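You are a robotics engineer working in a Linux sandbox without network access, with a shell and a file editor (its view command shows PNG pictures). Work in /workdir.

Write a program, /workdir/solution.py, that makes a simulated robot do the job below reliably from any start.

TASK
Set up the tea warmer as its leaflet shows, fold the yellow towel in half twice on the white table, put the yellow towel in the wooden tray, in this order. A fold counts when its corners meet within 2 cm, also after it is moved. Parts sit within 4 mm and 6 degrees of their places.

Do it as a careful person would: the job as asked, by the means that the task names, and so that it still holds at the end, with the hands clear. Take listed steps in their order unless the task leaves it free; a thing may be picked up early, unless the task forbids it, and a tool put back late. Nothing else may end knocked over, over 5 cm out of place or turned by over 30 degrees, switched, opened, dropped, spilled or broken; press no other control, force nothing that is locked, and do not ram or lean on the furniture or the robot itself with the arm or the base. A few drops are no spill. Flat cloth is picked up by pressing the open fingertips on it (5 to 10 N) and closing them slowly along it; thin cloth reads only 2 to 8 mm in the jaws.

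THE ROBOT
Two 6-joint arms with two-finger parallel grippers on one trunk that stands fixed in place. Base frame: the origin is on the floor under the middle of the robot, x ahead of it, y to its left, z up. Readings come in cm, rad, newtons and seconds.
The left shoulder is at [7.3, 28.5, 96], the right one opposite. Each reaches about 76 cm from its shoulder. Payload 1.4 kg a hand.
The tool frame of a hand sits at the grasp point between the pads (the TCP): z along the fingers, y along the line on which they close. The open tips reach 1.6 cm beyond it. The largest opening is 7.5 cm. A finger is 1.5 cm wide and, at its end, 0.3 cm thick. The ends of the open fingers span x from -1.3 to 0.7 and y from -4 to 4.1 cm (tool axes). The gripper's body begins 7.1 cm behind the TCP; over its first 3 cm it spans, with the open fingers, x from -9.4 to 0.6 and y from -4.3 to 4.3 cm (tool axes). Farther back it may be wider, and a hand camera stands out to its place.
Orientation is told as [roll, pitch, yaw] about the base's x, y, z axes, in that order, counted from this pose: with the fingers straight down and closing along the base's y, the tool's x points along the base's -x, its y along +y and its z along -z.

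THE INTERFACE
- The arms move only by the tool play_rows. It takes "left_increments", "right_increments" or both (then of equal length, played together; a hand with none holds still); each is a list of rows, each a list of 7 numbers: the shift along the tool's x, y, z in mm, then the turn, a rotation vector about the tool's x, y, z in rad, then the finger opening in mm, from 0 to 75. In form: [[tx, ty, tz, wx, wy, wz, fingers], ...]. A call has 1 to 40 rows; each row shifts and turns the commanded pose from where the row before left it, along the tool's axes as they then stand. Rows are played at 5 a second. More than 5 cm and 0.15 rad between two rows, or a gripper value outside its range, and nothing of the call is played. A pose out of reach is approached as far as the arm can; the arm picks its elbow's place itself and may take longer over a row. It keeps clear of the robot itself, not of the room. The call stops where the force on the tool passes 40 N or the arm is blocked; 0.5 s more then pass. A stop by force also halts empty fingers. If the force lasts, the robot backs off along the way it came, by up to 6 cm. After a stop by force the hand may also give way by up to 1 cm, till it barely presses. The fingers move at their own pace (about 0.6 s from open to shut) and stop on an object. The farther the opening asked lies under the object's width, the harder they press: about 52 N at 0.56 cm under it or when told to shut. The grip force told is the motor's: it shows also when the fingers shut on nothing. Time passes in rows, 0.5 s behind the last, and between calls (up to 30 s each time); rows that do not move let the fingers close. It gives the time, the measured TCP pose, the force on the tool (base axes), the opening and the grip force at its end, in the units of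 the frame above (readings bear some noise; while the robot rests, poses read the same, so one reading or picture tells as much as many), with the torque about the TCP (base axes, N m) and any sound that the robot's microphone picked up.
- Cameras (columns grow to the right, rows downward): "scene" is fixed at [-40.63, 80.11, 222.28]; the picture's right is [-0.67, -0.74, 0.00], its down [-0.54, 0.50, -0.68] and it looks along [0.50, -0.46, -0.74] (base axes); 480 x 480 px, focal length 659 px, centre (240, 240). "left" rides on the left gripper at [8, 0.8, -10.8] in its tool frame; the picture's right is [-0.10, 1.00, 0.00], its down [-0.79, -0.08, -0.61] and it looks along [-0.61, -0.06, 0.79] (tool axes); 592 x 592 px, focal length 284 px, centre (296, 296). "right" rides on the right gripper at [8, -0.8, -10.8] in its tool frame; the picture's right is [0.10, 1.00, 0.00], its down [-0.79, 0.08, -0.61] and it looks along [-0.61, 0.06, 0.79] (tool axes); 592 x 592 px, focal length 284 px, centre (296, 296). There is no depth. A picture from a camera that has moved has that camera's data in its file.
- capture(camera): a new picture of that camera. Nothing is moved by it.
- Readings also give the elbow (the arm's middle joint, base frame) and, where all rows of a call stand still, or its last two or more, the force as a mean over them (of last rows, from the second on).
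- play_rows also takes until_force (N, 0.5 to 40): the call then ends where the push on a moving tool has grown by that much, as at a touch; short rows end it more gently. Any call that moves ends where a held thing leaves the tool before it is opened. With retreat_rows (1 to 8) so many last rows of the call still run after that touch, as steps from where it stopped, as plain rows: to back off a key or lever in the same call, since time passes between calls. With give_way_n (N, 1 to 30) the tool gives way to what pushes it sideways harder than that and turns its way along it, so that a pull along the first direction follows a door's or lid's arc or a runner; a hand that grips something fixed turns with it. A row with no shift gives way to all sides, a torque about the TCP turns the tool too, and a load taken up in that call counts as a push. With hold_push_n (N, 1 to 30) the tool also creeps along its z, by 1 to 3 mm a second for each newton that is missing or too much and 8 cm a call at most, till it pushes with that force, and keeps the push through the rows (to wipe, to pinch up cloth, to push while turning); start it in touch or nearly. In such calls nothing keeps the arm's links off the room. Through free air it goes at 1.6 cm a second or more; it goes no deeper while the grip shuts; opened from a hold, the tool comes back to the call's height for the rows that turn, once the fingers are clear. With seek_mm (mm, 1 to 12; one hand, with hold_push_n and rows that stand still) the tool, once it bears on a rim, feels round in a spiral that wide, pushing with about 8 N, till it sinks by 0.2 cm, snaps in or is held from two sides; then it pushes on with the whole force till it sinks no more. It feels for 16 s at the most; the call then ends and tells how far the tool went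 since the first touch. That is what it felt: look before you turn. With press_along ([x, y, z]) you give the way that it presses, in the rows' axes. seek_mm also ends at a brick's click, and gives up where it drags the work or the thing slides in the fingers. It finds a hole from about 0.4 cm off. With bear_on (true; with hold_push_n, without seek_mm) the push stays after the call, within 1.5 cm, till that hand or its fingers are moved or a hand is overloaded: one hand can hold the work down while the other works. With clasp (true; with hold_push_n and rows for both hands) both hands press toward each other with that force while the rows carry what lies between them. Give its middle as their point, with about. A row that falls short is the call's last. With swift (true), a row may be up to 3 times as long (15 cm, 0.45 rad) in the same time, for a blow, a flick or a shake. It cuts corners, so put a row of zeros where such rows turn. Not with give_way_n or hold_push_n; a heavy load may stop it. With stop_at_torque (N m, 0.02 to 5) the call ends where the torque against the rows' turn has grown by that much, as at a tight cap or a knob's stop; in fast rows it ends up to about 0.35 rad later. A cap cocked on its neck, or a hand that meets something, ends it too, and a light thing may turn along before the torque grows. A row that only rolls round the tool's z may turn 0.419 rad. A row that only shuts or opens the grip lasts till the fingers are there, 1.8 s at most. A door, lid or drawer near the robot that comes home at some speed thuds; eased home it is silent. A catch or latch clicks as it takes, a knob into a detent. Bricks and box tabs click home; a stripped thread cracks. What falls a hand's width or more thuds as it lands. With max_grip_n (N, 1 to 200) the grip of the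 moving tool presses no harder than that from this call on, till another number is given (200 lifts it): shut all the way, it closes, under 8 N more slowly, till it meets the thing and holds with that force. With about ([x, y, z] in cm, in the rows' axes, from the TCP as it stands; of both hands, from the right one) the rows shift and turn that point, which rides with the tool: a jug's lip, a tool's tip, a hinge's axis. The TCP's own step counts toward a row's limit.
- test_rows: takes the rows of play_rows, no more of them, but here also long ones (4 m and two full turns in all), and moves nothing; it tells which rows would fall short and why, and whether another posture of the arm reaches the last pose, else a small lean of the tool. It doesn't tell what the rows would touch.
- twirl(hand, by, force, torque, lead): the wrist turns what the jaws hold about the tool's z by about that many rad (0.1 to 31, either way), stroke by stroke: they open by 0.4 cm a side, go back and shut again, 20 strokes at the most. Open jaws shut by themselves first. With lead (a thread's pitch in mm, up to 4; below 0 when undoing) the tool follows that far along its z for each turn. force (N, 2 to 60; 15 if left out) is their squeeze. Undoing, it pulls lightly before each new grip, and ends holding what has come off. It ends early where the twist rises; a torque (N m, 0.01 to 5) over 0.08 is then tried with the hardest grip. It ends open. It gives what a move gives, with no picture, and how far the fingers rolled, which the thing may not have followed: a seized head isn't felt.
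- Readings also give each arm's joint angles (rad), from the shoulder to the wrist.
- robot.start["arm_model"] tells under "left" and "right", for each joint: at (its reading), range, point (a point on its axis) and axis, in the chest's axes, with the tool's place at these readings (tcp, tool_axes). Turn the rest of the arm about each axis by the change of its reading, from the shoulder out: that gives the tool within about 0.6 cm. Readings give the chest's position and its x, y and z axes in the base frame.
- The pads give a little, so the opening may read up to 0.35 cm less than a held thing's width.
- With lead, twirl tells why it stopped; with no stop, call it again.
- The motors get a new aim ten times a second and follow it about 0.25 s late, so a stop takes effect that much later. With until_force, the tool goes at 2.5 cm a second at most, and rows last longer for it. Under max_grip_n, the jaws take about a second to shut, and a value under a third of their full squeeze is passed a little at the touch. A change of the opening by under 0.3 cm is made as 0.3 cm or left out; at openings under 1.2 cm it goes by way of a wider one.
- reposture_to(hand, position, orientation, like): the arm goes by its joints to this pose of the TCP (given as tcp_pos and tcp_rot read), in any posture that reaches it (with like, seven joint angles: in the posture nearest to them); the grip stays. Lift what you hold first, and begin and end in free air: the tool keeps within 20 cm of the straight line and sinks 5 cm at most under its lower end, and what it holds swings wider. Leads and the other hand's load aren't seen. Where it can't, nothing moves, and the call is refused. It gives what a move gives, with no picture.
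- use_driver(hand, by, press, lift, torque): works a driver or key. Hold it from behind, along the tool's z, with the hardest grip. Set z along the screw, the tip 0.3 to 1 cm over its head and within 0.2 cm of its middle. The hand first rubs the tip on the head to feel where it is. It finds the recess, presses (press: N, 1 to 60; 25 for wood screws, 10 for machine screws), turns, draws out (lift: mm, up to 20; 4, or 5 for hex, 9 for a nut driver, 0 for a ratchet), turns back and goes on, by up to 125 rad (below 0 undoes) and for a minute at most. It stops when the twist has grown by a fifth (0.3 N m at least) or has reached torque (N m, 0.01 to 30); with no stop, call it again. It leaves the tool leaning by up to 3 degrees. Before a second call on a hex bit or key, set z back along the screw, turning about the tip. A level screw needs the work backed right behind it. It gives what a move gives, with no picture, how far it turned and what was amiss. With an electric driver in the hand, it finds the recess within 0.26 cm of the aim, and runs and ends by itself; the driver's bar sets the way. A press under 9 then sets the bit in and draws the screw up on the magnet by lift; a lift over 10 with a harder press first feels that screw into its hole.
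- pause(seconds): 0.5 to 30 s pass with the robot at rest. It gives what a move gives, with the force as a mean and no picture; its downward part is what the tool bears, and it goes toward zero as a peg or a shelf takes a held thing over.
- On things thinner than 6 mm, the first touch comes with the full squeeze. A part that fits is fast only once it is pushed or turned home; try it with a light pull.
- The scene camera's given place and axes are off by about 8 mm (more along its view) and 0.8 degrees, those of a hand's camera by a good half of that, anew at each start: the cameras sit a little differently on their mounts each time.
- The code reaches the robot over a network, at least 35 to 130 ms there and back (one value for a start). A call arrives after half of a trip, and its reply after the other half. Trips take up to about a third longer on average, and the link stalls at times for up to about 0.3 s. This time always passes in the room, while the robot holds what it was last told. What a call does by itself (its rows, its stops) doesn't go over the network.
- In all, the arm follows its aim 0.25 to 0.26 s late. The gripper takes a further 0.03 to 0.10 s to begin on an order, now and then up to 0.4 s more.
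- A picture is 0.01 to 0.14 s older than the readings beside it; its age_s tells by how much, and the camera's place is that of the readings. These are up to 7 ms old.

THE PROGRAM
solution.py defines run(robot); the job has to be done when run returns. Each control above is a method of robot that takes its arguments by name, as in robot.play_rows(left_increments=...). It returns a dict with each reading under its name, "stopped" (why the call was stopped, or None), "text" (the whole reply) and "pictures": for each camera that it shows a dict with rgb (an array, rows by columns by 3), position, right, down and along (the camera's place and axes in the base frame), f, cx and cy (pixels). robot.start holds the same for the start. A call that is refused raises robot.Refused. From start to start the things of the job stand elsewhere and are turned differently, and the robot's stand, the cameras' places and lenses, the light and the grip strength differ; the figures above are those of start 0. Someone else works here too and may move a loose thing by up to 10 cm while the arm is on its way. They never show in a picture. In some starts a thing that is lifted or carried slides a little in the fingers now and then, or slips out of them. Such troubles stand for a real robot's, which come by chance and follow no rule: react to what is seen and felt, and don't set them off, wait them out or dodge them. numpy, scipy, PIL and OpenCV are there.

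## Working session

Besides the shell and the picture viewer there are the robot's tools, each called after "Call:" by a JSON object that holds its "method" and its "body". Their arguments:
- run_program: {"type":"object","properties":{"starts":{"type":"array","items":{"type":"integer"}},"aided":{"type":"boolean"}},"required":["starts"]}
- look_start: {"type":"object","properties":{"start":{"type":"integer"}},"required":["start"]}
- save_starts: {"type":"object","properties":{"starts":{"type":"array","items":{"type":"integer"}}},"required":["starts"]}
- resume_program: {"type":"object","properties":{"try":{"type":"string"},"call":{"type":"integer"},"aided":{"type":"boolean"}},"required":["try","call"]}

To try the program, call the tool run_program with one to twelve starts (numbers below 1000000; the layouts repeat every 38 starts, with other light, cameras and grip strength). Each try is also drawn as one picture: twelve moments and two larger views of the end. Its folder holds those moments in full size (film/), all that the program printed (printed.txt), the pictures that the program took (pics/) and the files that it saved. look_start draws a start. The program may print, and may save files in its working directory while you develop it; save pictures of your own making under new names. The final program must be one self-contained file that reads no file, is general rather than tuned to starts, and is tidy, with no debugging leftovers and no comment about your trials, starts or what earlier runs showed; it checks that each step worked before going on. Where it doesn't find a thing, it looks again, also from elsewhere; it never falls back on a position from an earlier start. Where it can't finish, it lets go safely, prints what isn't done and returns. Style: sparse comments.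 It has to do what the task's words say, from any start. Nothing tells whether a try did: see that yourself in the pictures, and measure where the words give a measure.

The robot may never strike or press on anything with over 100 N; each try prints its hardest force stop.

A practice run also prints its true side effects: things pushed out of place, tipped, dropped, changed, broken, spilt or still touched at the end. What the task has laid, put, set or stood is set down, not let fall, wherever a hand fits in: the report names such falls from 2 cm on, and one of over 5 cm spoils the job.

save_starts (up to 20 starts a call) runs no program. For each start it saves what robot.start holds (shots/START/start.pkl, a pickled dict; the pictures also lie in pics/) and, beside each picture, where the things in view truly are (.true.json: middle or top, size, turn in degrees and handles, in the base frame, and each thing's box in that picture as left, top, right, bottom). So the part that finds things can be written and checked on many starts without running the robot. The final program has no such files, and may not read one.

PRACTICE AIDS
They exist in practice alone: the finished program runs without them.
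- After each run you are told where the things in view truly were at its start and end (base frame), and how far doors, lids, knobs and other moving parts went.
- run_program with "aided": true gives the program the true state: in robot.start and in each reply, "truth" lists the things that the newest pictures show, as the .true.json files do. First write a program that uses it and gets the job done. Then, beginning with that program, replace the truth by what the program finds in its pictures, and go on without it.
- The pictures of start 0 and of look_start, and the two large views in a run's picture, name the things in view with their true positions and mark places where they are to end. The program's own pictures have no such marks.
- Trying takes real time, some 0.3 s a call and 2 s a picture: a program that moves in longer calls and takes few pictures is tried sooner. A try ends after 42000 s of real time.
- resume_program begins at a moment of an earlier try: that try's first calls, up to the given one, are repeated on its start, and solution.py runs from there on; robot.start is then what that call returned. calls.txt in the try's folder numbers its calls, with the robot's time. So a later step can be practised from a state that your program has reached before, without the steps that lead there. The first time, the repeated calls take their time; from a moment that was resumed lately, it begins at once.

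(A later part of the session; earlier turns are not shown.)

```bash
cd /workdir && cat src/f_cloth.py src/g_towel.py dev/x8.py dev/lab.py
```

```text
# ---------------------------------------------------------------- seeing the towel

MAP_ORIGIN, MAP_STEP, MAP_SHAPE = np.array([15.0, -45.0]), 0.15, (440, 720)


def map_points(cells):
    return MAP_ORIGIN + np.asarray(cells) * MAP_STEP


def disc(radius):
    size = 2 * int(radius / MAP_STEP) + 1
    return cv2.getStructuringElement(cv2.MORPH_ELLIPSE, (size, size))


def morph(mask, operation, radius):
    return cv2.morphologyEx(mask.astype(np.uint8), operation, disc(radius)) > 0


def largest(mask):
    labels = ndimage.label(mask)[0]
    return mask & (labels == np.argmax(np.bincount(labels.ravel(), mask.ravel())))


class Plan:
    """A picture laid on a level plane, rows along x and columns along y, with the towel marked."""

    def __init__(self, view, free, z):
        u, depth = view.project(np.insert(map_points(np.moveaxis(np.indices(MAP_SHAPE), 0, -1)), 2, z, axis=-1))
        self.seen = (depth > 1) & lookup(free, u, False)
        self.image = cv2.GaussianBlur(cv2.remap(view.image, (u - 0.5).astype(np.float32), None, cv2.INTER_LINEAR), (0, 0), 0.8)
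        r, g, b = cv2.split(self.image)
        level = (r + g + b) / 3
        self.seen &= level > 0.2
        yellow, red = (np.where(self.seen, v / (level + 0.05), 1).astype(np.float32) for v in ((r + g) / 2 - b, r - g))
        yellow, red = (v - cv2.erode(cv2.blur(v, (5, 5)), disc(2.2)) for v in (yellow, red))
        other = morph(self.seen & ((red > 0.55 * yellow + 0.08) | (g - r > 0.12 * level)), cv2.MORPH_OPEN, 0.2)
        yellow *= self.seen & ~morph(other, cv2.MORPH_DILATE, 0.4)
        crossings = morph(yellow > 0.36, cv2.MORPH_OPEN, 0.2)
        near = largest(morph(crossings, cv2.MORPH_DILATE, 2.2))
        stripes = morph(near & (yellow > 0.13), cv2.MORPH_OPEN, 0.2)
        self.cloth = largest(morph(morph(stripes, cv2.MORPH_CLOSE, 0.3), cv2.MORPH_CLOSE, 2.5))
        self.yellow = yellow

    def at(self, mask, points):
        cells = np.round((points - MAP_ORIGIN) / MAP_STEP).astype(int)
        return mask[tuple(np.moveaxis(np.clip(cells, 0, np.array(MAP_SHAPE) - 1), -1, 0))]

    def edge(self, point, outward, half=2.0, span=7.0):
        """How far outward of the point the cloth ends; None where that is hidden."""
        steps = np.arange(-span, span, 0.1)
        lines = point + np.arange(-half, half + 0.1, 0.25)[:, None, None] * outward[::-1] * [1, -1] + steps[:, None] * outward
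        cloth, seen = self.at(self.cloth, lines), self.at(self.seen, lines)
        last = len(steps) - 1 - cloth[:, ::-1].argmax(1)
        ends = [steps[j] for i, j in enumerate(last) if j < len(steps) - 6 and seen[i, max(j - 3, 0):j + 6].all()]
        return np.percentile(ends, 70) + 0.05 if len(ends) > 4 else None

    def box(self):
        """Near left, near right, far right and far left corner of the rectangle round the cloth."""
        box = cv2.boxPoints(cv2.minAreaRect(map_points(np.argwhere(self.cloth)).astype(np.float32)))
        return box[[np.argmax(box @ way) for way in ((-1, 1), (-1, -1), (1, -1), (1, 1))]].astype(float)

    def corner(self, corners, i, span=4.0):
        """Corner i of a rough outline as the picture shows it; None where it is hidden."""
        point, axes = corners[i], unit(corners[i] - corners[[i - 1, i - 3]])
        for _ in range(2):
            beyond = [self.edge(point - 2.6 * other, outward, 2.0, span) for outward, other in (axes, axes[::-1])]
            if None in beyond:
                return None
            point = point + beyond @ axes
        return point


# ---------------------------------------------------------------- the towel

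TOWEL_SEARCH_POSES = [(42, 28, 101, 0, 20), (44, 16, 98, -25, 25), (38, 2, 98, -30, 15), (38, 34, 96, 25, 15),
                      (48, 40, 98, 10, 30), (30, 20, 100, 0, 0)]
# The fingers' opening, how far inside the edge the inner one presses, how much higher it stands than the outer one,
# and how far ahead of the fingers the edge lands when let go.
Pinch = namedtuple('Pinch', 'opening inset step flap')
ONE_LAYER, TWO_LAYERS, FOUR_LAYERS = Pinch(3.6, 2.9, 0.13, 2.9), Pinch(3.8, 3.1, 0.3, 3.1), Pinch(5.2, 4.5, 0.65, 3.0)
PRESS = 7
HOLD = 6.0


def tip_pose(tip, *angles):
    return aim(tip - aim(0, *angles)[:3, :3] @ FINGERTIP, *angles)


def tip_of(arm):
    return apply(arm.pose, FINGERTIP)


def on_table(p, height=0.0):
    return np.r_[p[:2], TABLE + height]


def bearing_of(v):
    return np.degrees(np.arctan2(v[1], v[0]))


def arc(start, end, shares, landing):
    """Fingertip places on the way over a fold. The cloth hangs from them, so they rise and sink as they advance."""
    length = norm(end - start)
    return [on_table(start + (end - start) * s, min(length * s, 0.4 * length, 0.9 * length * (1 - s)) + landing) for s in shares]


class Towel:
    def __init__(self, worker):
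        self.worker, self.world, self.tray = worker, worker.world, worker.things['tray']
        self.left, self.right = worker.arms
        self.corners = None

    # -- seeing

    def see(self, arm, height=0.15):
        view = self.worker.look(arm)
        if arm is self.left and (self.tray.pose is None or self.tray in view.lost and view.sizes[self.tray] > 60):
            self.world.find(view, arm, self.tray, (25, 0), (78, 68))
        plan = Plan(view, self.world.rendering(view, arm, self.world.known())[1] == 0, TABLE + height)
        debug_plan(self, plan)
        return plan

    def find(self):
        arm, largest_area = self.left, 0
        for distance, yaw in ((42, -45), (34, -20)):
            self.worker.travel(arm, self.worker.viewpoint(arm, self.worker.things['warmer'].pose[:3, 3] + 7 * UP, distance, yaw))
            self.worker.look(arm)
        for count, (x, y, z, yaw, lean) in enumerate(TOWEL_SEARCH_POSES):
            if count >= 4 and self.tray.pose is not None and self.corners is not None:
                return
            self.worker.travel(arm, aim((x, y, z), yaw, lean))
            plan = self.see(arm)
            arm.opening = 0.0
            if plan.cloth.sum() > max(largest_area, 3000):
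                self.corners, largest_area = plan.box(), plan.cloth.sum()
        if self.tray.pose is None or self.corners is None:
            raise Failed('cannot find the ' + ('tray' if self.tray.pose is None else 'towel'))

    def survey(self, height=0.15):
        """Measures the towel's outline from above."""
        arm = self.left
        arm.opening = 0.0
        for yaw in (0, -20, 20, 0):
            self.worker.travel(arm, self.worker.overview(arm, np.insert(self.corners, 2, TABLE, axis=1), yaw))
            plan = self.see(arm, height)
            if plan.cloth.sum() < 3000:
                self.find()
                continue
            self.corners = plan.box()
            corners = [plan.corner(self.corners, i) for i in range(4)]
            if all(corner is not None for corner in corners):
                self.corners = np.array(corners)
                debug_corners(self, 'survey')
                return plan
        raise Failed('cannot see the whole towel')

    # -- handling

    def hand(self, arm, tips, yaw, lean):
        return arm.within_reach([tip_pose(tip, yaw, lean) for tip in tips], FINGERTIP)

    def close_on(self, arm, at, outward, pinch):
        """Presses the open fingertips on the cloth and shuts them. On layered cloth the inner one stays where it is."""
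        worker = self.worker
        worker.move(arm, raised(at, 2.2), 2.5)
        worker.settle(arm, raised(at, 1.0), 0.15, 0.4, 3)
        worker.jaws(arm, *[pinch.opening] * 7, hold_push_n=PRESS, press_along=(-arm.pose[2, :3]).tolist())
        touch = tip_of(arm); r = np.degrees(arm.pose[2, 1])
        debug_picture(self, arm)
        steps = int(3 * pinch.opening)
        inward = arm.pose[:2, :3].T @ outward * -5 * pinch.opening / steps * (pinch.step > 0)
        rows = [[*map(float, inward), 0, 0, 0, float(10 * w)] for w in np.linspace(pinch.opening, 0, steps + 1)[1:]]
        arm.opening = 0.0
        if worker.play({arm: rows + [[0] * 7] * 2}, max_grip_n=200):
            worker.jaws(arm, 0, 0, 0)
        log('RESULT pinch', arm.side, self.worker.robot.n, 'roll', round(r, 1), 'touch', (touch - apply(at, FINGERTIP)).round(1), 'moved', (tip_of(arm) - touch).round(1), 'width', arm.width)
        debug_picture(self, arm)
        return arm.width > 0.1

    def pinch(self, arm, edge, outward, pinch, yaw, lean, side=None, inset=0.0):
        """Takes hold of an edge near the given place, or that far from the corner to one side.

        The cloth only rises if both fingertips bear. After a miss it has moved with the lower one."""
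        slope = 1.0 - np.degrees(pinch.step / pinch.opening)
        for attempt in range(4):
            arm.opening = pinch.opening
            self.worker.travel(arm, self.hand(arm, [on_table(edge - outward * 2, 6)], yaw, lean)[0])
            plan = self.see(arm, 0.15 + pinch.step / 2)
            if side is not None:
                edge = edge + side * ((plan.edge(edge + side * inset - outward * 3, side) or 0))
            beyond = plan.edge(edge, outward)
            log('   edge', edge, beyond)
            if beyond is None:
                return None
            edge = edge + outward * beyond
            slope += (-1.5 if beyond > 0.7 else 0.9) * (attempt > 0)
            roll = slope * np.sign(aim(0, yaw)[:2, 1] @ outward)
            at = tip_pose(on_table(edge - outward * (pinch.inset - pinch.opening / 2), pinch.step / 2), yaw, lean, roll)
            if self.close_on(arm, at, outward, pinch):
                return edge
            self.worker.lift(arm, 2.5)
        return None

    def let_go(self, arms, forward):
        """Opens the fingers and brushes the pinched edge forward as they leave."""
        for arm in arms:
            arm.opening = 2.0
        self.worker.play({arm: [[0] * 6 + [w] for w in (8, 14, 20, 20)] for arm in arms})
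        for arm in arms:
            debug_picture(self, arm)
        steps = np.c_[np.outer((1.5, 2.5, 2.5), forward), (0.2, 1.2, 5.0)]
        self.worker.follow({arm: arm.within_reach([shifted(arm.pose, step) for step in steps], FINGERTIP) for arm in arms}, 1.0)

    def fold_tips(self, start, end, pull):
        back = unit(start - end) * pull
        return [on_table(start, 2.0), on_table(start + back, 2.5)] + arc(start + back, end + back, np.arange(1, 11) / 10, 1.0)

    def first_fold(self):
        """Both hands lift the near edge, which draws the towel back from the teapot, and lay it on the far edge."""
        worker, C, pinch = self.worker, self.corners, ONE_LAYER
        forward = unit(C[2] + C[3] - C[0] - C[1])
        arms, near, far = worker.arms, {self.left: 0, self.right: 1}, {self.left: 3, self.right: 2}
        sides = {arm: forward[::-1] * [-1, 1] * arm.sign for arm in arms}
        yaws = {arm: bearing_of(forward) - 90 * arm.sign for arm in arms}
        pull = forward * norm(C[3] - C[0]) / 2 + sides[self.left] * 0.8
        inset, turns = 2.5, {}
        for arm in arms:
            for turns[arm] in range(0, 46, 5):
                end = C[far[arm]] - pull - sides[arm] * inset + forward
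                tips = [on_table(end - forward * d, h) for d, h in ((8, 5), (3, 1), (0, 1), (0, 6))]
                if self.world.clearance(self.hand(arm, tips, yaws[arm] + arm.sign * turns[arm], 0), 2.0).min() > 1.0:
                    break
        log('RESULT plan', list(turns.values()))
        for arm in arms:
            if self.pinch(arm, C[near[arm]] - sides[arm] * inset, -forward, pinch, yaws[arm], 0, sides[arm], inset) is None:
                raise Failed('cannot pinch the towel')
        debug_corners(self, 'pinched')
        starts = {arm: tip_of(arm)[:2] for arm in arms}

        def go(tips, speed=1.5):
            if worker.follow({arm: self.hand(arm, tips(arm), yaws[arm], 0) for arm in arms}, speed):
                raise Failed('the hands are held up')
            log('   widths', self.left.width, self.right.width)

        def end(arm):
            return C[far[arm]] - sides[arm] * inset - forward * pinch.flap

        def look():
            for arm in arms:
                seen = self.see(arm).corner(C, far[arm], 6.0)
                log('   far corner', C[far[arm]], seen)
                C[far[arm]] = C[far[arm]] if seen is None else seen
            debug_corners(self, 'mid')

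        go(lambda arm: [on_table(starts[arm] - pull * s - sides[self.left] * 0.8, h) for s, h in ((0, 2), (0.25, 7), (0.4, 13), (0.1, 11))])
        C -= pull
        look()
        yaws = {arm: yaws[arm] + arm.sign * turns[arm] for arm in arms}
        go(lambda arm: arc(end(arm) - forward * 24, end(arm), (0.6, 0.7, 0.85), 1.0))
        look()
        go(lambda arm: [on_table(end(arm), 1.0)], 0.7)
        log('RESULT landed', *[(tip_of(arm) - on_table(end(arm))).round(1) for arm in arms])
        for arm in arms:
            debug_picture(self, arm)
        self.let_go(arms, forward)
        for arm in arms:
            debug_picture(self, arm)
        C[:2] = (C[:2] + C[:1:-1]) / 2
        worker.park(self.right)

    def second_fold(self):
        """The left hand lays the left edge on the right edge."""
        worker, arm, C, pinch = self.worker, self.left, self.corners, TWO_LAYERS
        left, right = C[3] + unit(C[0] - C[3]) * HOLD, C[2] + unit(C[1] - C[2]) * HOLD
        forward = unit(right - left)
        yaw, options = bearing_of(forward) + 90, []
        for pull in np.arange(0, norm(right - left) / 2 - 1, 2):
            for lean in range(-10, 31, 5):
                path = [tip_pose(tip, yaw, lean) for tip in self.fold_tips(left + forward * 2, right - forward * pinch.flap, pull)]
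                trouble = (arm.room(path) < 0.04).sum() + (arm.body_room(path) < 0.8).sum() + (self.world.clearance(path[-4:], 4.0) < 1.5).sum()
                options.append((20 * trouble + pull / 2 + abs(lean - 5) / 2.5, pull, lean))
        _, pull, lean = min(options)
        log('RESULT plan2', np.round(min(options), 1))
        if self.pinch(arm, left, -forward, pinch, yaw, lean) is None:
            raise Failed('cannot pinch the towel')
        start = tip_of(arm)[:2]
        tips = self.fold_tips(start, right - forward * pinch.flap, pull)
        tips[0][2] += 2.5
        tips[1][2] += 3
        tips[2][2] += 1.5
        worker.follow({arm: self.hand(arm, tips[:2], yaw, lean)}, 1.5)
        debug_picture(self, arm)
        worker.follow({arm: self.hand(arm, tips[2:7], yaw, lean)}, 1.5)
        C -= forward * pull
        plan = self.see(arm, 0.4)
        for i in (1, 2):
            seen = plan.corner(C, i, 6.0)
            log('   far corner', C[i], seen)
            C[i] = C[i] if seen is None else seen
        debug_corners(self, 'mid2')
        end = C[2] + unit(C[1] - C[2]) * HOLD - forward * pinch.flap
        worker.follow({arm: self.hand(arm, arc(start - forward * pull, end, np.arange(6, 11) / 10, 1.0), yaw, lean)}, 1.5)
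        worker.move(arm, self.hand(arm, [on_table(end, 1.0)], yaw, lean)[0], 0.5)
        log('RESULT landed', (tip_of(arm) - on_table(end)).round(1), arm.width)
        debug_picture(self, arm)
        self.let_go([arm], forward)
        debug_picture(self, arm)
        C[[0, 3]] = (C[[0, 3]] + C[1:3]) / 2
def run(robot):
    robot = Rec(robot)
    try:
        w = quick_start(robot); t = Towel(w); t.find(); t.survey(); save_state(w)
        t.first_fold(); t.survey(.4); result(t, 'fold1'); save_state(w, 'state1.pkl')
        t.second_fold(); t.survey(.8); result(t, 'fold2'); save_state(w, 'state2.pkl')
    except Exception:
        log(traceback.format_exc()); print(traceback.format_exc()[-100:])
STARTS={0: [20.0, -52.1, 98.9, 27.4, -0.1, 96.8], 1: [30.7, -24.6, 103.2, 27.0, 4.5, 100.8], 2: [22.2, -50.5, 96.8, 26.5, 6.3, 96.8], 3: [29.6, -15.5, 99.3, 30.4, 13.8, 101.1], 4: [34.8, -18.7, 96.8, 30.6, 13.2, 96.8], 5: [21.8, -50.9, 96.7, 27.1, 3.4, 96.8], 6: [32.2, -36.0, 96.8, 27.1, -0.9, 96.8], 7: [20.0, -52.4, 96.8, 27.3, 1.1, 96.8], 8: [31.8, -30.9, 96.8, 26.8, 5.2, 96.8], 9: [31.4, -30.0, 96.8, 27.1, 3.3, 96.8], 10: [18.1, -53.7, 102.2, 27.3, 0.8, 96.9], 11: [24.9, -47.7, 96.7, 31.4, 11.3, 96.8], 12: [32.5, -28.5, 99.1, 27.3, 2.0, 96.9], 13: [24.2, -48.4, 96.7, 30.9, 12.2, 96.8], 14: [18.8, -53.0, 96.8, 27.3, 0.9, 96.8], 15: [23.8, -49.2, 96.6, 31.4, 11.3, 96.8], 16: [18.2, -53.0, 96.8, 27.2, 2.6, 96.8], 17: [31.0, -24.4, 101.9, 27.0, 4.1, 96.8], 18: [18.8, -52.8, 96.7, 27.4, 1.2, 96.8], 19: [31.9, -28.8, 96.8, 27.2, 2.3, 96.8], 20: [31.2, -24.1, 96.8, 26.7, 5.0, 96.7], 21: [31.6, -39.7, 96.8, 26.9, -4.2, 96.8], 22: [33.1, -21.7, 96.8, 26.6, 5.9, 96.8], 23: [17.1, -53.5, 96.8, 27.2, -1.3, 96.9], 24: [33.7, -28.6, 96.8, 26.8, 5.2, 96.9], 25: [32.8, -21.9, 99.7, 26.5, 6.3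, 100.6], 26: [18.6, -52.8, 96.8, 27.2, 2.5, 96.9], 27: [24.4, -48.7, 96.7, 31.6, 11.2, 96.8], 28: [30.5, -25.0, 102.6, 26.7, 5.9, 100.8], 29: [32.5, -30.9, 96.8, 27.3, 1.9, 99.1], 30: [30.8, -24.7, 96.8, 27.2, 2.8, 96.8], 31: [31.1, -24.2, 96.8, 32.1, 8.9, 96.8], 32: [34.5, -31.0, 96.8, 27.0, 4.5, 96.8], 33: [23.4, -49.0, 96.8, 31.9, 9.7, 96.8], 34: [26.0, -46.8, 101.0, 30.6, 13.7, 99.5], 35: [21.2, -51.0, 96.8, 27.2, 1.9, 96.9], 36: [31.9, -23.2, 103.0, 27.0, 4.2, 96.8], 37: [30.3, -25.2, 102.1, 26.6, 6.5, 96.8]}
def which(robot):
    p = np.r_[robot.start['right_tcp_pos'], robot.start['left_tcp_pos']]
    return min(STARTS, key=lambda s: norm(p - STARTS[s]))
def debug_picture(t, arm): t.worker.robot.capture(camera=arm.side)
def debug_plan(t, p):
    im = np.clip(p.image * 200, 0, 255).astype(np.uint8) * p.seen[..., None]
    im[p.cloth & ~morph(p.cloth, cv2.MORPH_ERODE, .15)] = (255, 0, 0)
    cv2.imwrite(f'plan_{t.worker.robot.n:03d}.jpg', im[::-1, ::-1, ::-1])
def truth_of(t):
    r = t.worker.robot; T = r.truth['yellow towel']; return np.array(T['own_corners']), T
def debug_corners(t, tag):
    C, T = truth_of(t); log('TOWEL', tag, 'mine', t.corners.ravel().round(1), 'true', C.ravel().round(1), 'top', T['top_z'], 'open', T.get('lies_open'))
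def result(t, tag):
    C, T = truth_of(t); d = lambda a, b: (C[a] - C[b]).round(1)
    log('RESULT', tag, '#', t.worker.robot.n, '0-3', d(0, 3), '1-2', d(1, 2), *(('0-1', d(0, 1), '3-2', d(3, 2), 'max', norm(C[:, None] - C, axis=2).max().round(1)) if tag != 'fold1' else ()), 'top', T['top_z'], 'open', T.get('lies_open'))
def quick_start(robot):
    """Calibrates the right arm on the loose parts and pretends that the stack stands."""
    w = Worker(robot); w.picture(w.left); w.park(w.left); tea = TeaWarmer(w)
    for x, y, z, yaw, lean in SEARCH_POSES[:3] + [(42, -14, 98, 25, 20), (34, -8, 96, -15, 5)]:
        w.travel(w.right, aim((x, y, z), yaw, lean)); tea.look()
    w.park(w.right); pretend(w); return w
def pretend(w):
    real = w.world.clearance; th = w.things
    def clearance(*a, **k):
        keep = th['teapot'].pose, th['lid'].pose; c = th['warmer'].pose[:3, 3]
        th['teapot'].pose, th['lid'].pose = upright(c + 5.38 * UP, -135), pose(c + 13.6 * UP)
        r = real(*a, **k); th['teapot'].pose, th['lid'].pose = keep; return r
    w.world.clearance = clearance
```

```bash
cd /workdir && cat src/c_vision.py
```

```text
# ---------------------------------------------------------------- pictures

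HAND = 15  # label of the fingers in a rendering; parts are numbered from 1
CLEAR_ROWS = 385  # below this row a hand camera sees its own gripper


def ramp(v, low, high):
    return np.clip((v - low) / (high - low), 0, 1)


class View:
    """A white-balanced picture with the pose of its camera."""

    def __init__(self, picture, white):
        self.rgb = picture['rgb']
        self.f, self.centre = picture['f'], np.array([picture['cx'], picture['cy']])
        self.pose = pose(picture['position'], turn(turn_of(np.c_[picture['right'], picture['down'], picture['along']])))
        image = cv2.GaussianBlur(self.rgb.astype(np.float32), (0, 0), 0.7)
        pixels = image[:CLEAR_ROWS:3, ::3].reshape(-1, 3) + 1
        if white is None:
            white = np.median(image[470:560, 230:370], axis=(0, 1))
        for spread in (0.2, 0.1, 0.06):
            ratio = pixels / white
            level = ratio.mean(1)
            neutral = np.ptp(ratio, axis=1) < spread * level
            neutral &= level > 0.65 * np.percentile(level, 90)
            if neutral.sum() > 300:
                white = np.median(pixels[neutral], axis=0)
        self.white = white
        self.image = image / white.astype(np.float32)
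        self.likeness, self.lost = {}, []

    def project(self, X):
        Y = (X - self.pose[:3, 3]) @ self.pose[:3, :3]
        return Y[..., :2] / np.maximum(Y[..., 2:], 0.5) * self.f + self.centre, Y[..., 2]

    def on_plane(self, pixels, z):
        rays = np.insert((np.asarray(pixels) - self.centre) / self.f, 2, 1.0, axis=-1) @ self.pose[:3, :3].T
        return self.pose[:3, 3] + rays * (z - self.pose[2, 3]) / np.minimum(rays[..., 2:], -0.05)

    def like(self, colour):
        """How much each pixel looks like the colour, from 0 to 1."""
        if not self.likeness:
            r, g, b = cv2.split(cv2.GaussianBlur(self.image, (0, 0), 1.0))
            level = (r + g + b) / 3
            green, yellow = (g - r) / (level + 0.1), ((r + g) / 2 - b) / (level + 0.1)
            neutral = ramp(green, 0.18, 0.08) * ramp(yellow, 0.25, 0.12)
            ground = cv2.blur(cv2.dilate(cv2.medianBlur(level, 5), np.ones((15, 15))), (15, 15))
            self.likeness = {
                'green': ramp(green, 0.08, 0.2) * ramp(yellow - green, 0.25, 0.1),
                'yellow': ramp(yellow, 0.12, 0.3) * ramp(green, 0.05, -0.02),
                'olive': ramp(yellow, 0.15, 0.3) * ramp(green, -0.06, 0.0) * ramp(yellow - green, 0.05, 0.2) * ramp(level, 0.7, 0.55),
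                'brown': ramp(-green, 0.2, 0.35) * ramp(level, 0.75, 0.6),
                'table': ramp(np.hypot(green, yellow), 0.11, 0.07) * ramp(level, 0.25, 0.4),
                'black': ramp(level, 0.6, 0.4) * neutral,
                'grey': ramp(level / ground, 0.92, 0.72) * neutral * ramp(level, 0.15, 0.3),
            }
        return self.likeness[colour]


def lookup(image, pixels, outside=0):
    """Nearest values of a half-size or full-size map of the picture."""
    at = np.floor(pixels * (image.shape[1] / 592)).astype(int)
    inside = (at >= 0).all(-1) & (at[..., 0] < image.shape[1]) & (at[..., 1] < image.shape[0])
    return np.where(inside, image[at[..., 1] * inside, at[..., 0] * inside], outside)


def render(view, clouds):
    """Half-size depth and label maps of labelled point clouds."""
    key = np.full((CLEAR_ROWS // 2, 296), 1e7, np.float32)
    for label, cloud in clouds:
        u, depth = view.project(cloud)
        keep = (depth > 2) & (u >= 0).all(1) & (u[:, 0] < 592) & (u[:, 1] < CLEAR_ROWS - 1)
        u = (u[keep] / 2).astype(int)
        np.minimum.at(key.ravel(), u[:, 1] * 296 + u[:, 0], (np.round(depth[keep] * 50) * 16 + label).astype(np.float32))
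    key = cv2.erode(key, np.ones((3, 3))).astype(int)
    return key // 16 / 50, key % 16


def edge_offsets(image, pixels, normals, channels, reach):
    """Where along each normal its channel drops most sharply, and by how much."""
    s = np.arange(-np.ceil(reach.max()) - 2, np.ceil(reach.max()) + 2.1, 0.5)
    at = (pixels[:, None] + s[:, None] * normals[:, None] - 0.5).astype(np.float32)
    values = cv2.remap(image, at[..., 0], at[..., 1], cv2.INTER_LINEAR, borderMode=cv2.BORDER_REPLICATE)
    values = (values * channels[:, None]).sum(2)
    drop, s = values[:, :-4] - values[:, 4:], s[2:-2]
    drop = np.where((channels > 0).all(1, keepdims=True), abs(drop), drop)
    near = s / reach[:, None]
    i, j = np.arange(len(drop)), (drop * np.exp(-0.5 * near ** 2) * (abs(near) <= 1)).argmax(1)
    for _ in range(3):
        j = np.clip(j, 1, len(s) - 2)
        j = np.clip(j + (drop[i, j + 1] > drop[i, j]) - (drop[i, j - 1] > drop[i, j]), 1, len(s) - 2)
    a, b, c = drop[i, j - 1], drop[i, j], drop[i, j + 1]
    return s[j] + 0.5 * np.clip(0.5 * (a - c) / np.minimum(a - 2 * b + c, -1e-6), -1, 1), b


def image_normals(view, X, N):
    """Pixels, unit normals in the picture, and pixels per cm of shift, for edge points X with normals N."""
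    u, depth = view.project(X)
    n = (N @ view.pose[:3, :3])[:, :2]
    return u, unit(n), N * (view.f / np.maximum(depth, 0.5) / np.maximum(norm(n, axis=1), 1e-3))[:, None]


def camera_mount(view, reading, opening):
    """The camera's pose in the frame of the fingers, fitted to their outline in a picture of the empty hand."""
    sides = []
    for s in (1, -1):
        corners = (FINGER_OUTLINE + [0, opening / 2, 0]) * [1, s, 1]
        for a, b, n in zip(corners, corners[1:], (12, 12, 2, 4, 22)):
            sides += [np.r_[a + (b - a) * t, (b - a) * s] for t in 0.05 + 0.9 * (np.arange(n) + 0.5) / n]
    X, tangents = np.split(np.array(sides), 2, axis=1)
    nominal = view.pose = inv(reading) @ view.pose
    prior = np.repeat([0.35, 0.005], 3) ** -2.0
    for reach in (24, 18, 14, 10, 6, 4, 3, 2, 2):
        N = unit(np.cross(tangents, X - view.pose[:3, 3]))
        u, n, a = image_normals(view, X, N * np.sign(N[0, 1]))
        image = np.log(view.image + 0.25) if reach > 4 else view.image * 1.6
        e, strength = edge_offsets(image, u, n, np.tile(DARK, (len(X), 1)), np.full(len(X), reach))
        w = (strength > 0.1) / (1 + (e / max(0.5, reach / 2.5)) ** 2) ** 2 / 0.09
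        J = -np.c_[a, np.cross(X - view.pose[:3, 3], a)]
        step = np.linalg.solve(J.T @ (J * w[:, None]) + np.diag(prior), J.T @ (w * e) + prior * gap(view.pose, nominal))
        view.pose = nudged(view.pose, step)
    return view.pose, np.mean((abs(e) < 0.8) & (strength > 0.1))


# ---------------------------------------------------------------- what is where

OUTLINE_CHANNEL = {'green': GREEN, 'yellow': YELLOW, 'black': DARK, 'grey': DARK, 'olive': np.array([-0.3, 0.0, -0.7]),
                   'brown': np.array([0.4, -0.5, -0.5])}
ON_TABLE = (0.5, 0.5, 0.02, 0.002, 0.002, 0.04)


class World:
    """One Kalman filter over the arms' errors and the parts' poses, fed by edges in the hand cameras' pictures."""

    def __init__(self, arms):
        self.arms = arms
        self.things = all_things()
        self.slots, size = {}, 0
        for item, n in [(arm, len(Arm.SPREAD)) for arm in arms] + [(thing, 6) for thing in self.things.values()]:
            self.slots[item], size = slice(size, size + n), size + n
        self.cov = np.eye(size)
        for arm in arms:
            self.forget(arm, Arm.SPREAD)

    def forget(self, item, spread):
        slot = self.slots[item]
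        self.cov[slot], self.cov[:, slot] = 0, 0
        self.cov[slot, slot] = np.diag(np.square(spread))

    def loosen(self, thing, amount):
        """Allows for a shift on its base, or for a slide and a swing between the fingers."""
        if thing.holder is None:
            ways = np.diag([1, 1, 0, 0, 0, 0.1 * bool(thing.symmetry)])
        else:
            ways = np.diag([1, 0.2, 1, 0.04, 0.14, 0.04]) * ([1, 1, 1, 0, 0, 0] if thing.name == 'ball' else 1)
            ways[4, :3] = np.cross(ways[4, 3:], thing.pose[:3, 3])
        self.cov[self.slots[thing], self.slots[thing]] += ways.T @ ways * amount ** 2

    def arm_moved(self, arm, before):
        local = slice(self.slots[arm].stop - 6, self.slots[arm].stop)
        keep = arm.persistence(before)
        arm.errors[-6:] *= keep
        self.cov[local] *= keep
        self.cov[:, local] *= keep
        self.cov[local, local] += np.diag((1 - keep ** 2) * Arm.SPREAD[-6:] ** 2)

    def put(self, thing, T, spread, holder=None):
        thing.pose, thing.holder = T if holder is None else inv(holder.pose) @ T, holder
        self.forget(thing, spread)

    def known(self):
        return [thing for thing in self.things.values() if thing.pose is not None]

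    def trusted(self, view, *also):
        return [thing for thing in self.known() if thing in also or thing not in view.lost]

    def clearance(self, poses, opening, skip=(), held=None, fingers=COARSE_FINGER):
        """For each pose of a hand, how far it and what it holds stay from the parts."""
        clouds = [both_fingers(fingers, opening), HAND_BODY] + ([apply(held.pose, held.tree.data[::5])] if held else [])
        slack = np.concatenate([np.full(len(cloud), s) for cloud, s in zip(clouds, (0.1, 0.6, 0.2))])
        T = np.array(poses)
        X = np.vstack(clouds) @ T[:, :3, :3].transpose(0, 2, 1) + T[:, None, :3, 3]
        room = np.where(slack > 0.5, X[..., 2] - TABLE - 1, 3.0)
        for thing in self.known():
            if thing.holder is None and thing not in skip:
                Y = apply(inv(thing.pose), X)
                near = (Y[..., 2] < thing.height + 3) & (norm(Y[..., :2], axis=2) < thing.radius + 3)
                distance = thing.tree.query(Y[near], distance_upper_bound=3.6)[0]
                room[near] = np.minimum(room[near], distance - np.broadcast_to(slack, near.shape)[near])
        return room.min(1)

    def snapshot(self):
        return self.cov.copy(), [arm.errors.copy() for arm in self.arms], [thing.pose for thing in self.things.values()]

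    def restore(self, snapshot):
        self.cov = snapshot[0].copy()
        for arm, errors in zip(self.arms, snapshot[1]):
            arm.errors = errors.copy()
        for thing, T in zip(self.things.values(), snapshot[2]):
            thing.pose = T

    def correct(self, x):
        for arm in self.arms:
            arm.errors = arm.errors + x[self.slots[arm]]
        for thing in self.known():
            thing.pose = nudged(thing.pose, x[self.slots[thing]])

    def rendering(self, view, arm, things):
        view.pose = arm.pose @ arm.mount
        labels = list(self.things.values())
        clouds = [(labels.index(thing) + 1, apply(thing.place, thing.cloud)) for thing in things]
        return render(view, clouds + [(HAND, apply(arm.pose, both_fingers(FINGER, arm.width)))])

    def visible_edges(self, view, arm, things):
        depths, labels = self.rendering(view, arm, self.known())
        colours = np.array(['table'] + [thing.colour for thing in self.things.values()] + ['hand'] * HAND)
        near_hand = cv2.dilate((labels == HAND).astype(np.uint8), np.ones((3, 3)))
        found = {}
        for thing in things:
            T = thing.place
            E = thing.edges(apply(inv(T), view.pose[:3, 3]))
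            X = apply(T, E[:, :3])
            u, n, _ = image_normals(view, X, E[:, 3:6] @ T[:3, :3].T)
            depth = view.project(X)[1]
            outline = ~E[:, 6:].any(1)
            behind, within = colours[lookup(labels, u + 6 * n)], lookup(labels, u - 2 * n)
            ok = (u > 5).all(1) & (u[:, 0] < 587) & (depth > 3) & (lookup(near_hand, u, 1) == 0)
            ok &= (within == list(self.things).index(thing.name) + 1) & (lookup(depths, u) > depth - np.where(outline, 3.0, 1.0))
            ok &= ~outline | ((behind != thing.colour) & (behind != 'hand') & (lookup(depths, u + 6 * n) > depth - 0.5))
            E[outline, 6:] = OUTLINE_CHANNEL.get(thing.colour, 0)
            if thing.colour in ('black', 'grey'):
                E[outline & (behind == 'green'), 6:] = -GREEN
            if ok.sum() >= 12:
                first = np.unique(np.c_[u[ok] // 4, outline[ok]], axis=0, return_index=True)[1]
                found[thing] = E[ok][first]
        return found

    def jacobian(self, arm, thing, X, a):
        """How the filter's terms move the part's points X along a, as seen from the hand."""
        J = np.zeros((len(X), len(self.cov)))
        J[:, self.slots[thing]] = np.c_[a, np.cross(X - thing.place[:3, 3], a)]
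        if thing.holder is arm:
            J[:, self.slots[thing]] = J[:, self.slots[thing]] @ np.kron(np.eye(2), arm.pose[:3, :3])
        else:
            J[:, self.slots[arm]] = -np.c_[a, np.cross(X - arm.pose[:3, 3], a)] @ arm.error_terms
        return J

    def rough_step(self, view, arm, things):
        """Tries out the three main ways in which the filter's errors can shift the picture."""
        rows, flows = [], []
        for thing, E in self.visible_edges(view, arm, things).items():
            E = E[::1 + len(E) // 30]
            X = apply(thing.place, E[:, :3])
            u, n, _ = image_normals(view, X, E[:, 3:6] @ thing.place[:3, :3].T)
            slopes = np.stack([view.project(X + d)[0] - u for d in 0.01 * np.eye(3)], 2) * 100
            rows.append(np.c_[u, n, E[:, 6:]])
            flows.append(self.jacobian(arm, thing, X.repeat(2, 0), slopes.reshape(-1, 3)))
        if not rows:
            return np.zeros(len(self.cov))
        (u, n, channels), root = np.split(np.vstack(rows), [2, 4], axis=1), np.linalg.cholesky(self.cov)
        shifts, sizes, ways = np.linalg.svd(np.vstack(flows) @ root, full_matrices=False)
        counts = np.minimum(sizes[:3] / np.sqrt(len(u)) * 1.6, (18, 12, 4)).astype(int)
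        tries = np.stack(np.meshgrid(*(np.arange(-k, k + 1) * 4 / (k + 0.5) for k in counts)), -1).reshape(-1, 3)
        at = u + (tries * sizes[:3] @ shifts[:, :3].T).reshape(len(tries), -1, 2)
        inner, outer = (cv2.remap(view.image, (at + s * n).astype(np.float32), None, cv2.INTER_NEAREST,
                                  borderMode=cv2.BORDER_REPLICATE) for s in (-3, 3))
        drop = ((inner - outer) * channels).sum(2)
        scores = ramp(np.where((channels > 0).all(1), abs(drop), drop), 0.03, 0.2).mean(1) - 0.012 * (tries ** 2).sum(1)
        return root @ (tries[scores.argmax()] @ ways[:3])

    def fit(self, view, arm, things, rough=False):
        """Updates the filter from one picture. Gives, for each part in view, the share of its edges that were met."""
        prior = np.linalg.inv(self.cov)
        x = self.rough_step(view, arm, things) if rough else np.zeros(len(self.cov))
        self.correct(x)
        for stage, widest in enumerate((12, 9, 7, 5, 4, 3, 2, 2) if rough else (28, 18, 11, 7, 4, 3, 2, 2)):
            view.pose = arm.pose @ arm.mount
            if stage in (0, 2, 4):
                edges = self.visible_edges(view, arm, things)
            info, pull, met = prior.copy(), -prior @ x, {}
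            for thing, E in edges.items():
                T = thing.place
                X = apply(T, E[:, :3])
                u, n, a = image_normals(view, X, E[:, 3:6] @ T[:3, :3].T)
                J = self.jacobian(arm, thing, X, a)
                reach = np.clip(3 * np.sqrt(((J @ self.cov) * J).sum(1)) + 2, 2, widest)
                e, strength = edge_offsets(view.image, u, n, E[:, 6:], reach)
                noise = np.hypot(0.35, 0.025 * norm(a, axis=1))
                w = ramp(strength, 0.025, 0.1) / (1 + (e / np.maximum(1.3 * noise, reach / 3)) ** 2) ** 2
                w *= min(1, 40 / len(E)) / noise ** 2
                info += J.T @ (J * w[:, None])
                pull += J.T @ (w * e)
                met[thing] = np.mean((strength > 0.04) & (abs(e) < 0.6 + 1.5 * noise))
            step = np.linalg.solve(info, pull)
            x += step
            self.correct(step)
        self.cov = np.linalg.inv(info)
        self.cov = (self.cov + self.cov.T) / 2
        view.pose = arm.pose @ arm.mount
        view.edges = edges
        return met

    def match(self, view, thing, E, origins, free):
        """Colour contrast across the edges E for each origin, scaled down where they are hidden."""
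        steps = (-0.9, 0.5) if thing.colour in ('green', 'brown') and len(origins) > 1 else (-0.3, 0.3)
        inner, outer = (view.project(origins[:, None] + E[:, :3] + s * E[:, 3:6])[0] for s in steps)
        seen = lookup(free, inner) & lookup(free, outer)
        like = view.like(thing.colour)
        contrast = ((lookup(like, inner) - lookup(like, outer)) * seen).sum(1)
        score = contrast / np.maximum(seen.sum(1), 0.75 * len(E))
        if thing.colour == 'yellow':
            halo = view.project(origins[:, None] + around(17) * (thing.radius + 1.3) + UP)[0]
            seen = lookup(free, halo)
            score *= ramp((lookup(view.like('table'), halo) * seen).sum(1) / np.maximum(seen.sum(1), 1), 0.35, 0.65)
        return score

    def candidates(self, view, arm, thing, z, low, high):
        others = [other for other in self.known() if other is not thing and other.name != 'dish']
        free = self.rendering(view, arm, others)[1] == 0
        grid = np.stack(np.meshgrid(*[np.arange(-3.8, 4, 0.4)] * 2, [0.0]), -1).reshape(-1, 3)
        tiles = np.stack(np.meshgrid(*(np.arange(a + 4, b + 3.9, 8) for a, b in zip(low, high)), [z]), -1).reshape(-1, 3)
        origins, scores = [tiles[:1]], [0]
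        for tile in tiles[(abs(view.project(tiles)[0] - [296, 190]) < [380, 270]).all(1)]:
            E = thing.edges(view.pose[:3, 3] - tile, 1 if thing.symmetry in (90, 360) else None)
            E = E[~E[:, 6:].any(1)] if thing.outlined else E[~(E[:, 6:] > 0).all(1)]
            E = E[outermost(E, view.pose[:3, 3] - tile)] if thing.colour != 'black' else E
            origins.append(tile + grid)
            scores.append(self.match(view, thing, E[::max(1, len(E) // 45)], origins[-1], free))
        origins, scores = np.vstack(origins), np.hstack(scores) * 1.0
        scores *= ((origins[:, :2] > low) & (origins[:, :2] < high)).all(1)
        for _ in range(3):
            best = scores.argmax()
            if scores[best] < 0.45:
                return
            yield origins[best], scores[best]
            scores[norm(origins - origins[best], axis=1) < 3] = 0

    def scan_yaw(self, view, arm, thing):
        """Turns a part about its axis to where its notches, arms or handle show best."""
        free = self.rendering(view, arm, [])[1] == 0
        origin = thing.place[:3, 3]
        if thing.name == 'warmer':
            u = view.project(origin + around(721)[:-1, None] * np.linspace(5.72, 6.0, 4)[:, None] + 5 * UP)[0]
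            at = (u - 0.5).astype(np.float32)
            rim = np.log(cv2.remap(view.image, at[..., 0], at[..., 1], cv2.INTER_LINEAR).mean(1) + 0.05)
            seen = ndimage.minimum_filter1d(lookup(free, u).all(1), 21, mode='wrap')
            odd = ramp(norm(rim - ndimage.median_filter(rim, (61, 1), mode='wrap'), axis=1), 0.05, 0.25) * seen
            window = 1.5 * (abs(np.arange(-30, 31)) <= 10) - 0.5
            scores = ndimage.convolve1d(odd, window / 42, mode='wrap').reshape(4, -1).sum(0)
            yaws = np.arange(180) / 2
        else:
            yaws, scores = np.arange(0, thing.symmetry, thing.symmetry / 90), []
            for yaw in yaws:
                R = turn(UP * np.radians(yaw))
                E = thing.edges((view.pose[:3, 3] - origin) @ R)
                E = E[norm(E[:, :2], axis=1) > (2.6 if thing.name == 'grate' else 6.0)][::3]
                scores.append(self.match(view, thing, np.c_[E[:, :3] @ R.T, E[:, 3:6] @ R.T], origin[None], free)[0])
        return yaws[np.argmax(scores)], np.max(scores)

    def best_of(self, view, arm, thing, poses, keep=False):
        """Fits the part from each of the poses and takes the one whose edges are met best."""
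        before, fits = self.snapshot(), []
        for T in ([None] if keep else []) + poses:
            self.restore(before)
            if T is not None:
                self.put(thing, T, ON_TABLE)
            share = self.fit(view, arm, self.trusted(view, thing)).get(thing, 0)
            fits.append(((share - 0.7) * len(view.edges.get(thing, ())) + 8 * (T is None), share, self.snapshot()))
        _, share, state = max(fits, key=lambda fit: fit[0])
        self.restore(state)
        return share

    def turns(self, view, arm, thing):
        """The poses that a scan round the part's axis suggests."""
        yaw = self.scan_yaw(view, arm, thing)[0] if thing.name != 'tray' else 0.0
        return [pose(thing.pose[:3, 3], turn(UP * np.radians(yaw + flip))) for flip in range(0, thing.symmetry, 180)]

    def find(self, view, arm, thing, low, high, z=TABLE, needed=0.42):
        """Searches a rectangle for a part standing at height z and takes the best fit into the filter."""
        thing.pose, thing.holder = None, None
        before, best = self.snapshot(), (needed, None)
        for origin, score in list(self.candidates(view, arm, thing, z, low, high)):
            if score < best[0]:
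                break
            self.restore(before)
            poses = [pose(origin)]
            if thing.symmetry:
                self.put(thing, poses[0], ON_TABLE)
                if thing.colour == 'green':
                    self.fit(view, arm, self.trusted(view, thing))
                poses = self.turns(view, arm, thing)
                self.restore(before)
            share = self.best_of(view, arm, thing, poses)
            log('     cand', thing.name, origin, round(score, 2), round(share, 2))
            if share ** 2 * score > best[0]:
                best = share ** 2 * score, self.snapshot()
        self.restore(best[1] or before)
        return best[1] is not None


def outermost(E, eye):
    """Which edges lie on the hull of the whole figure."""
    rays = E[:, :3] - eye
    rays = rays[:, :2] / rays[:, 2:]
    sides = ConvexHull(rays).equations
    return (rays @ sides[:, :2].T + sides[:, 2]).max(1) > -0.15 / eye[2]
```

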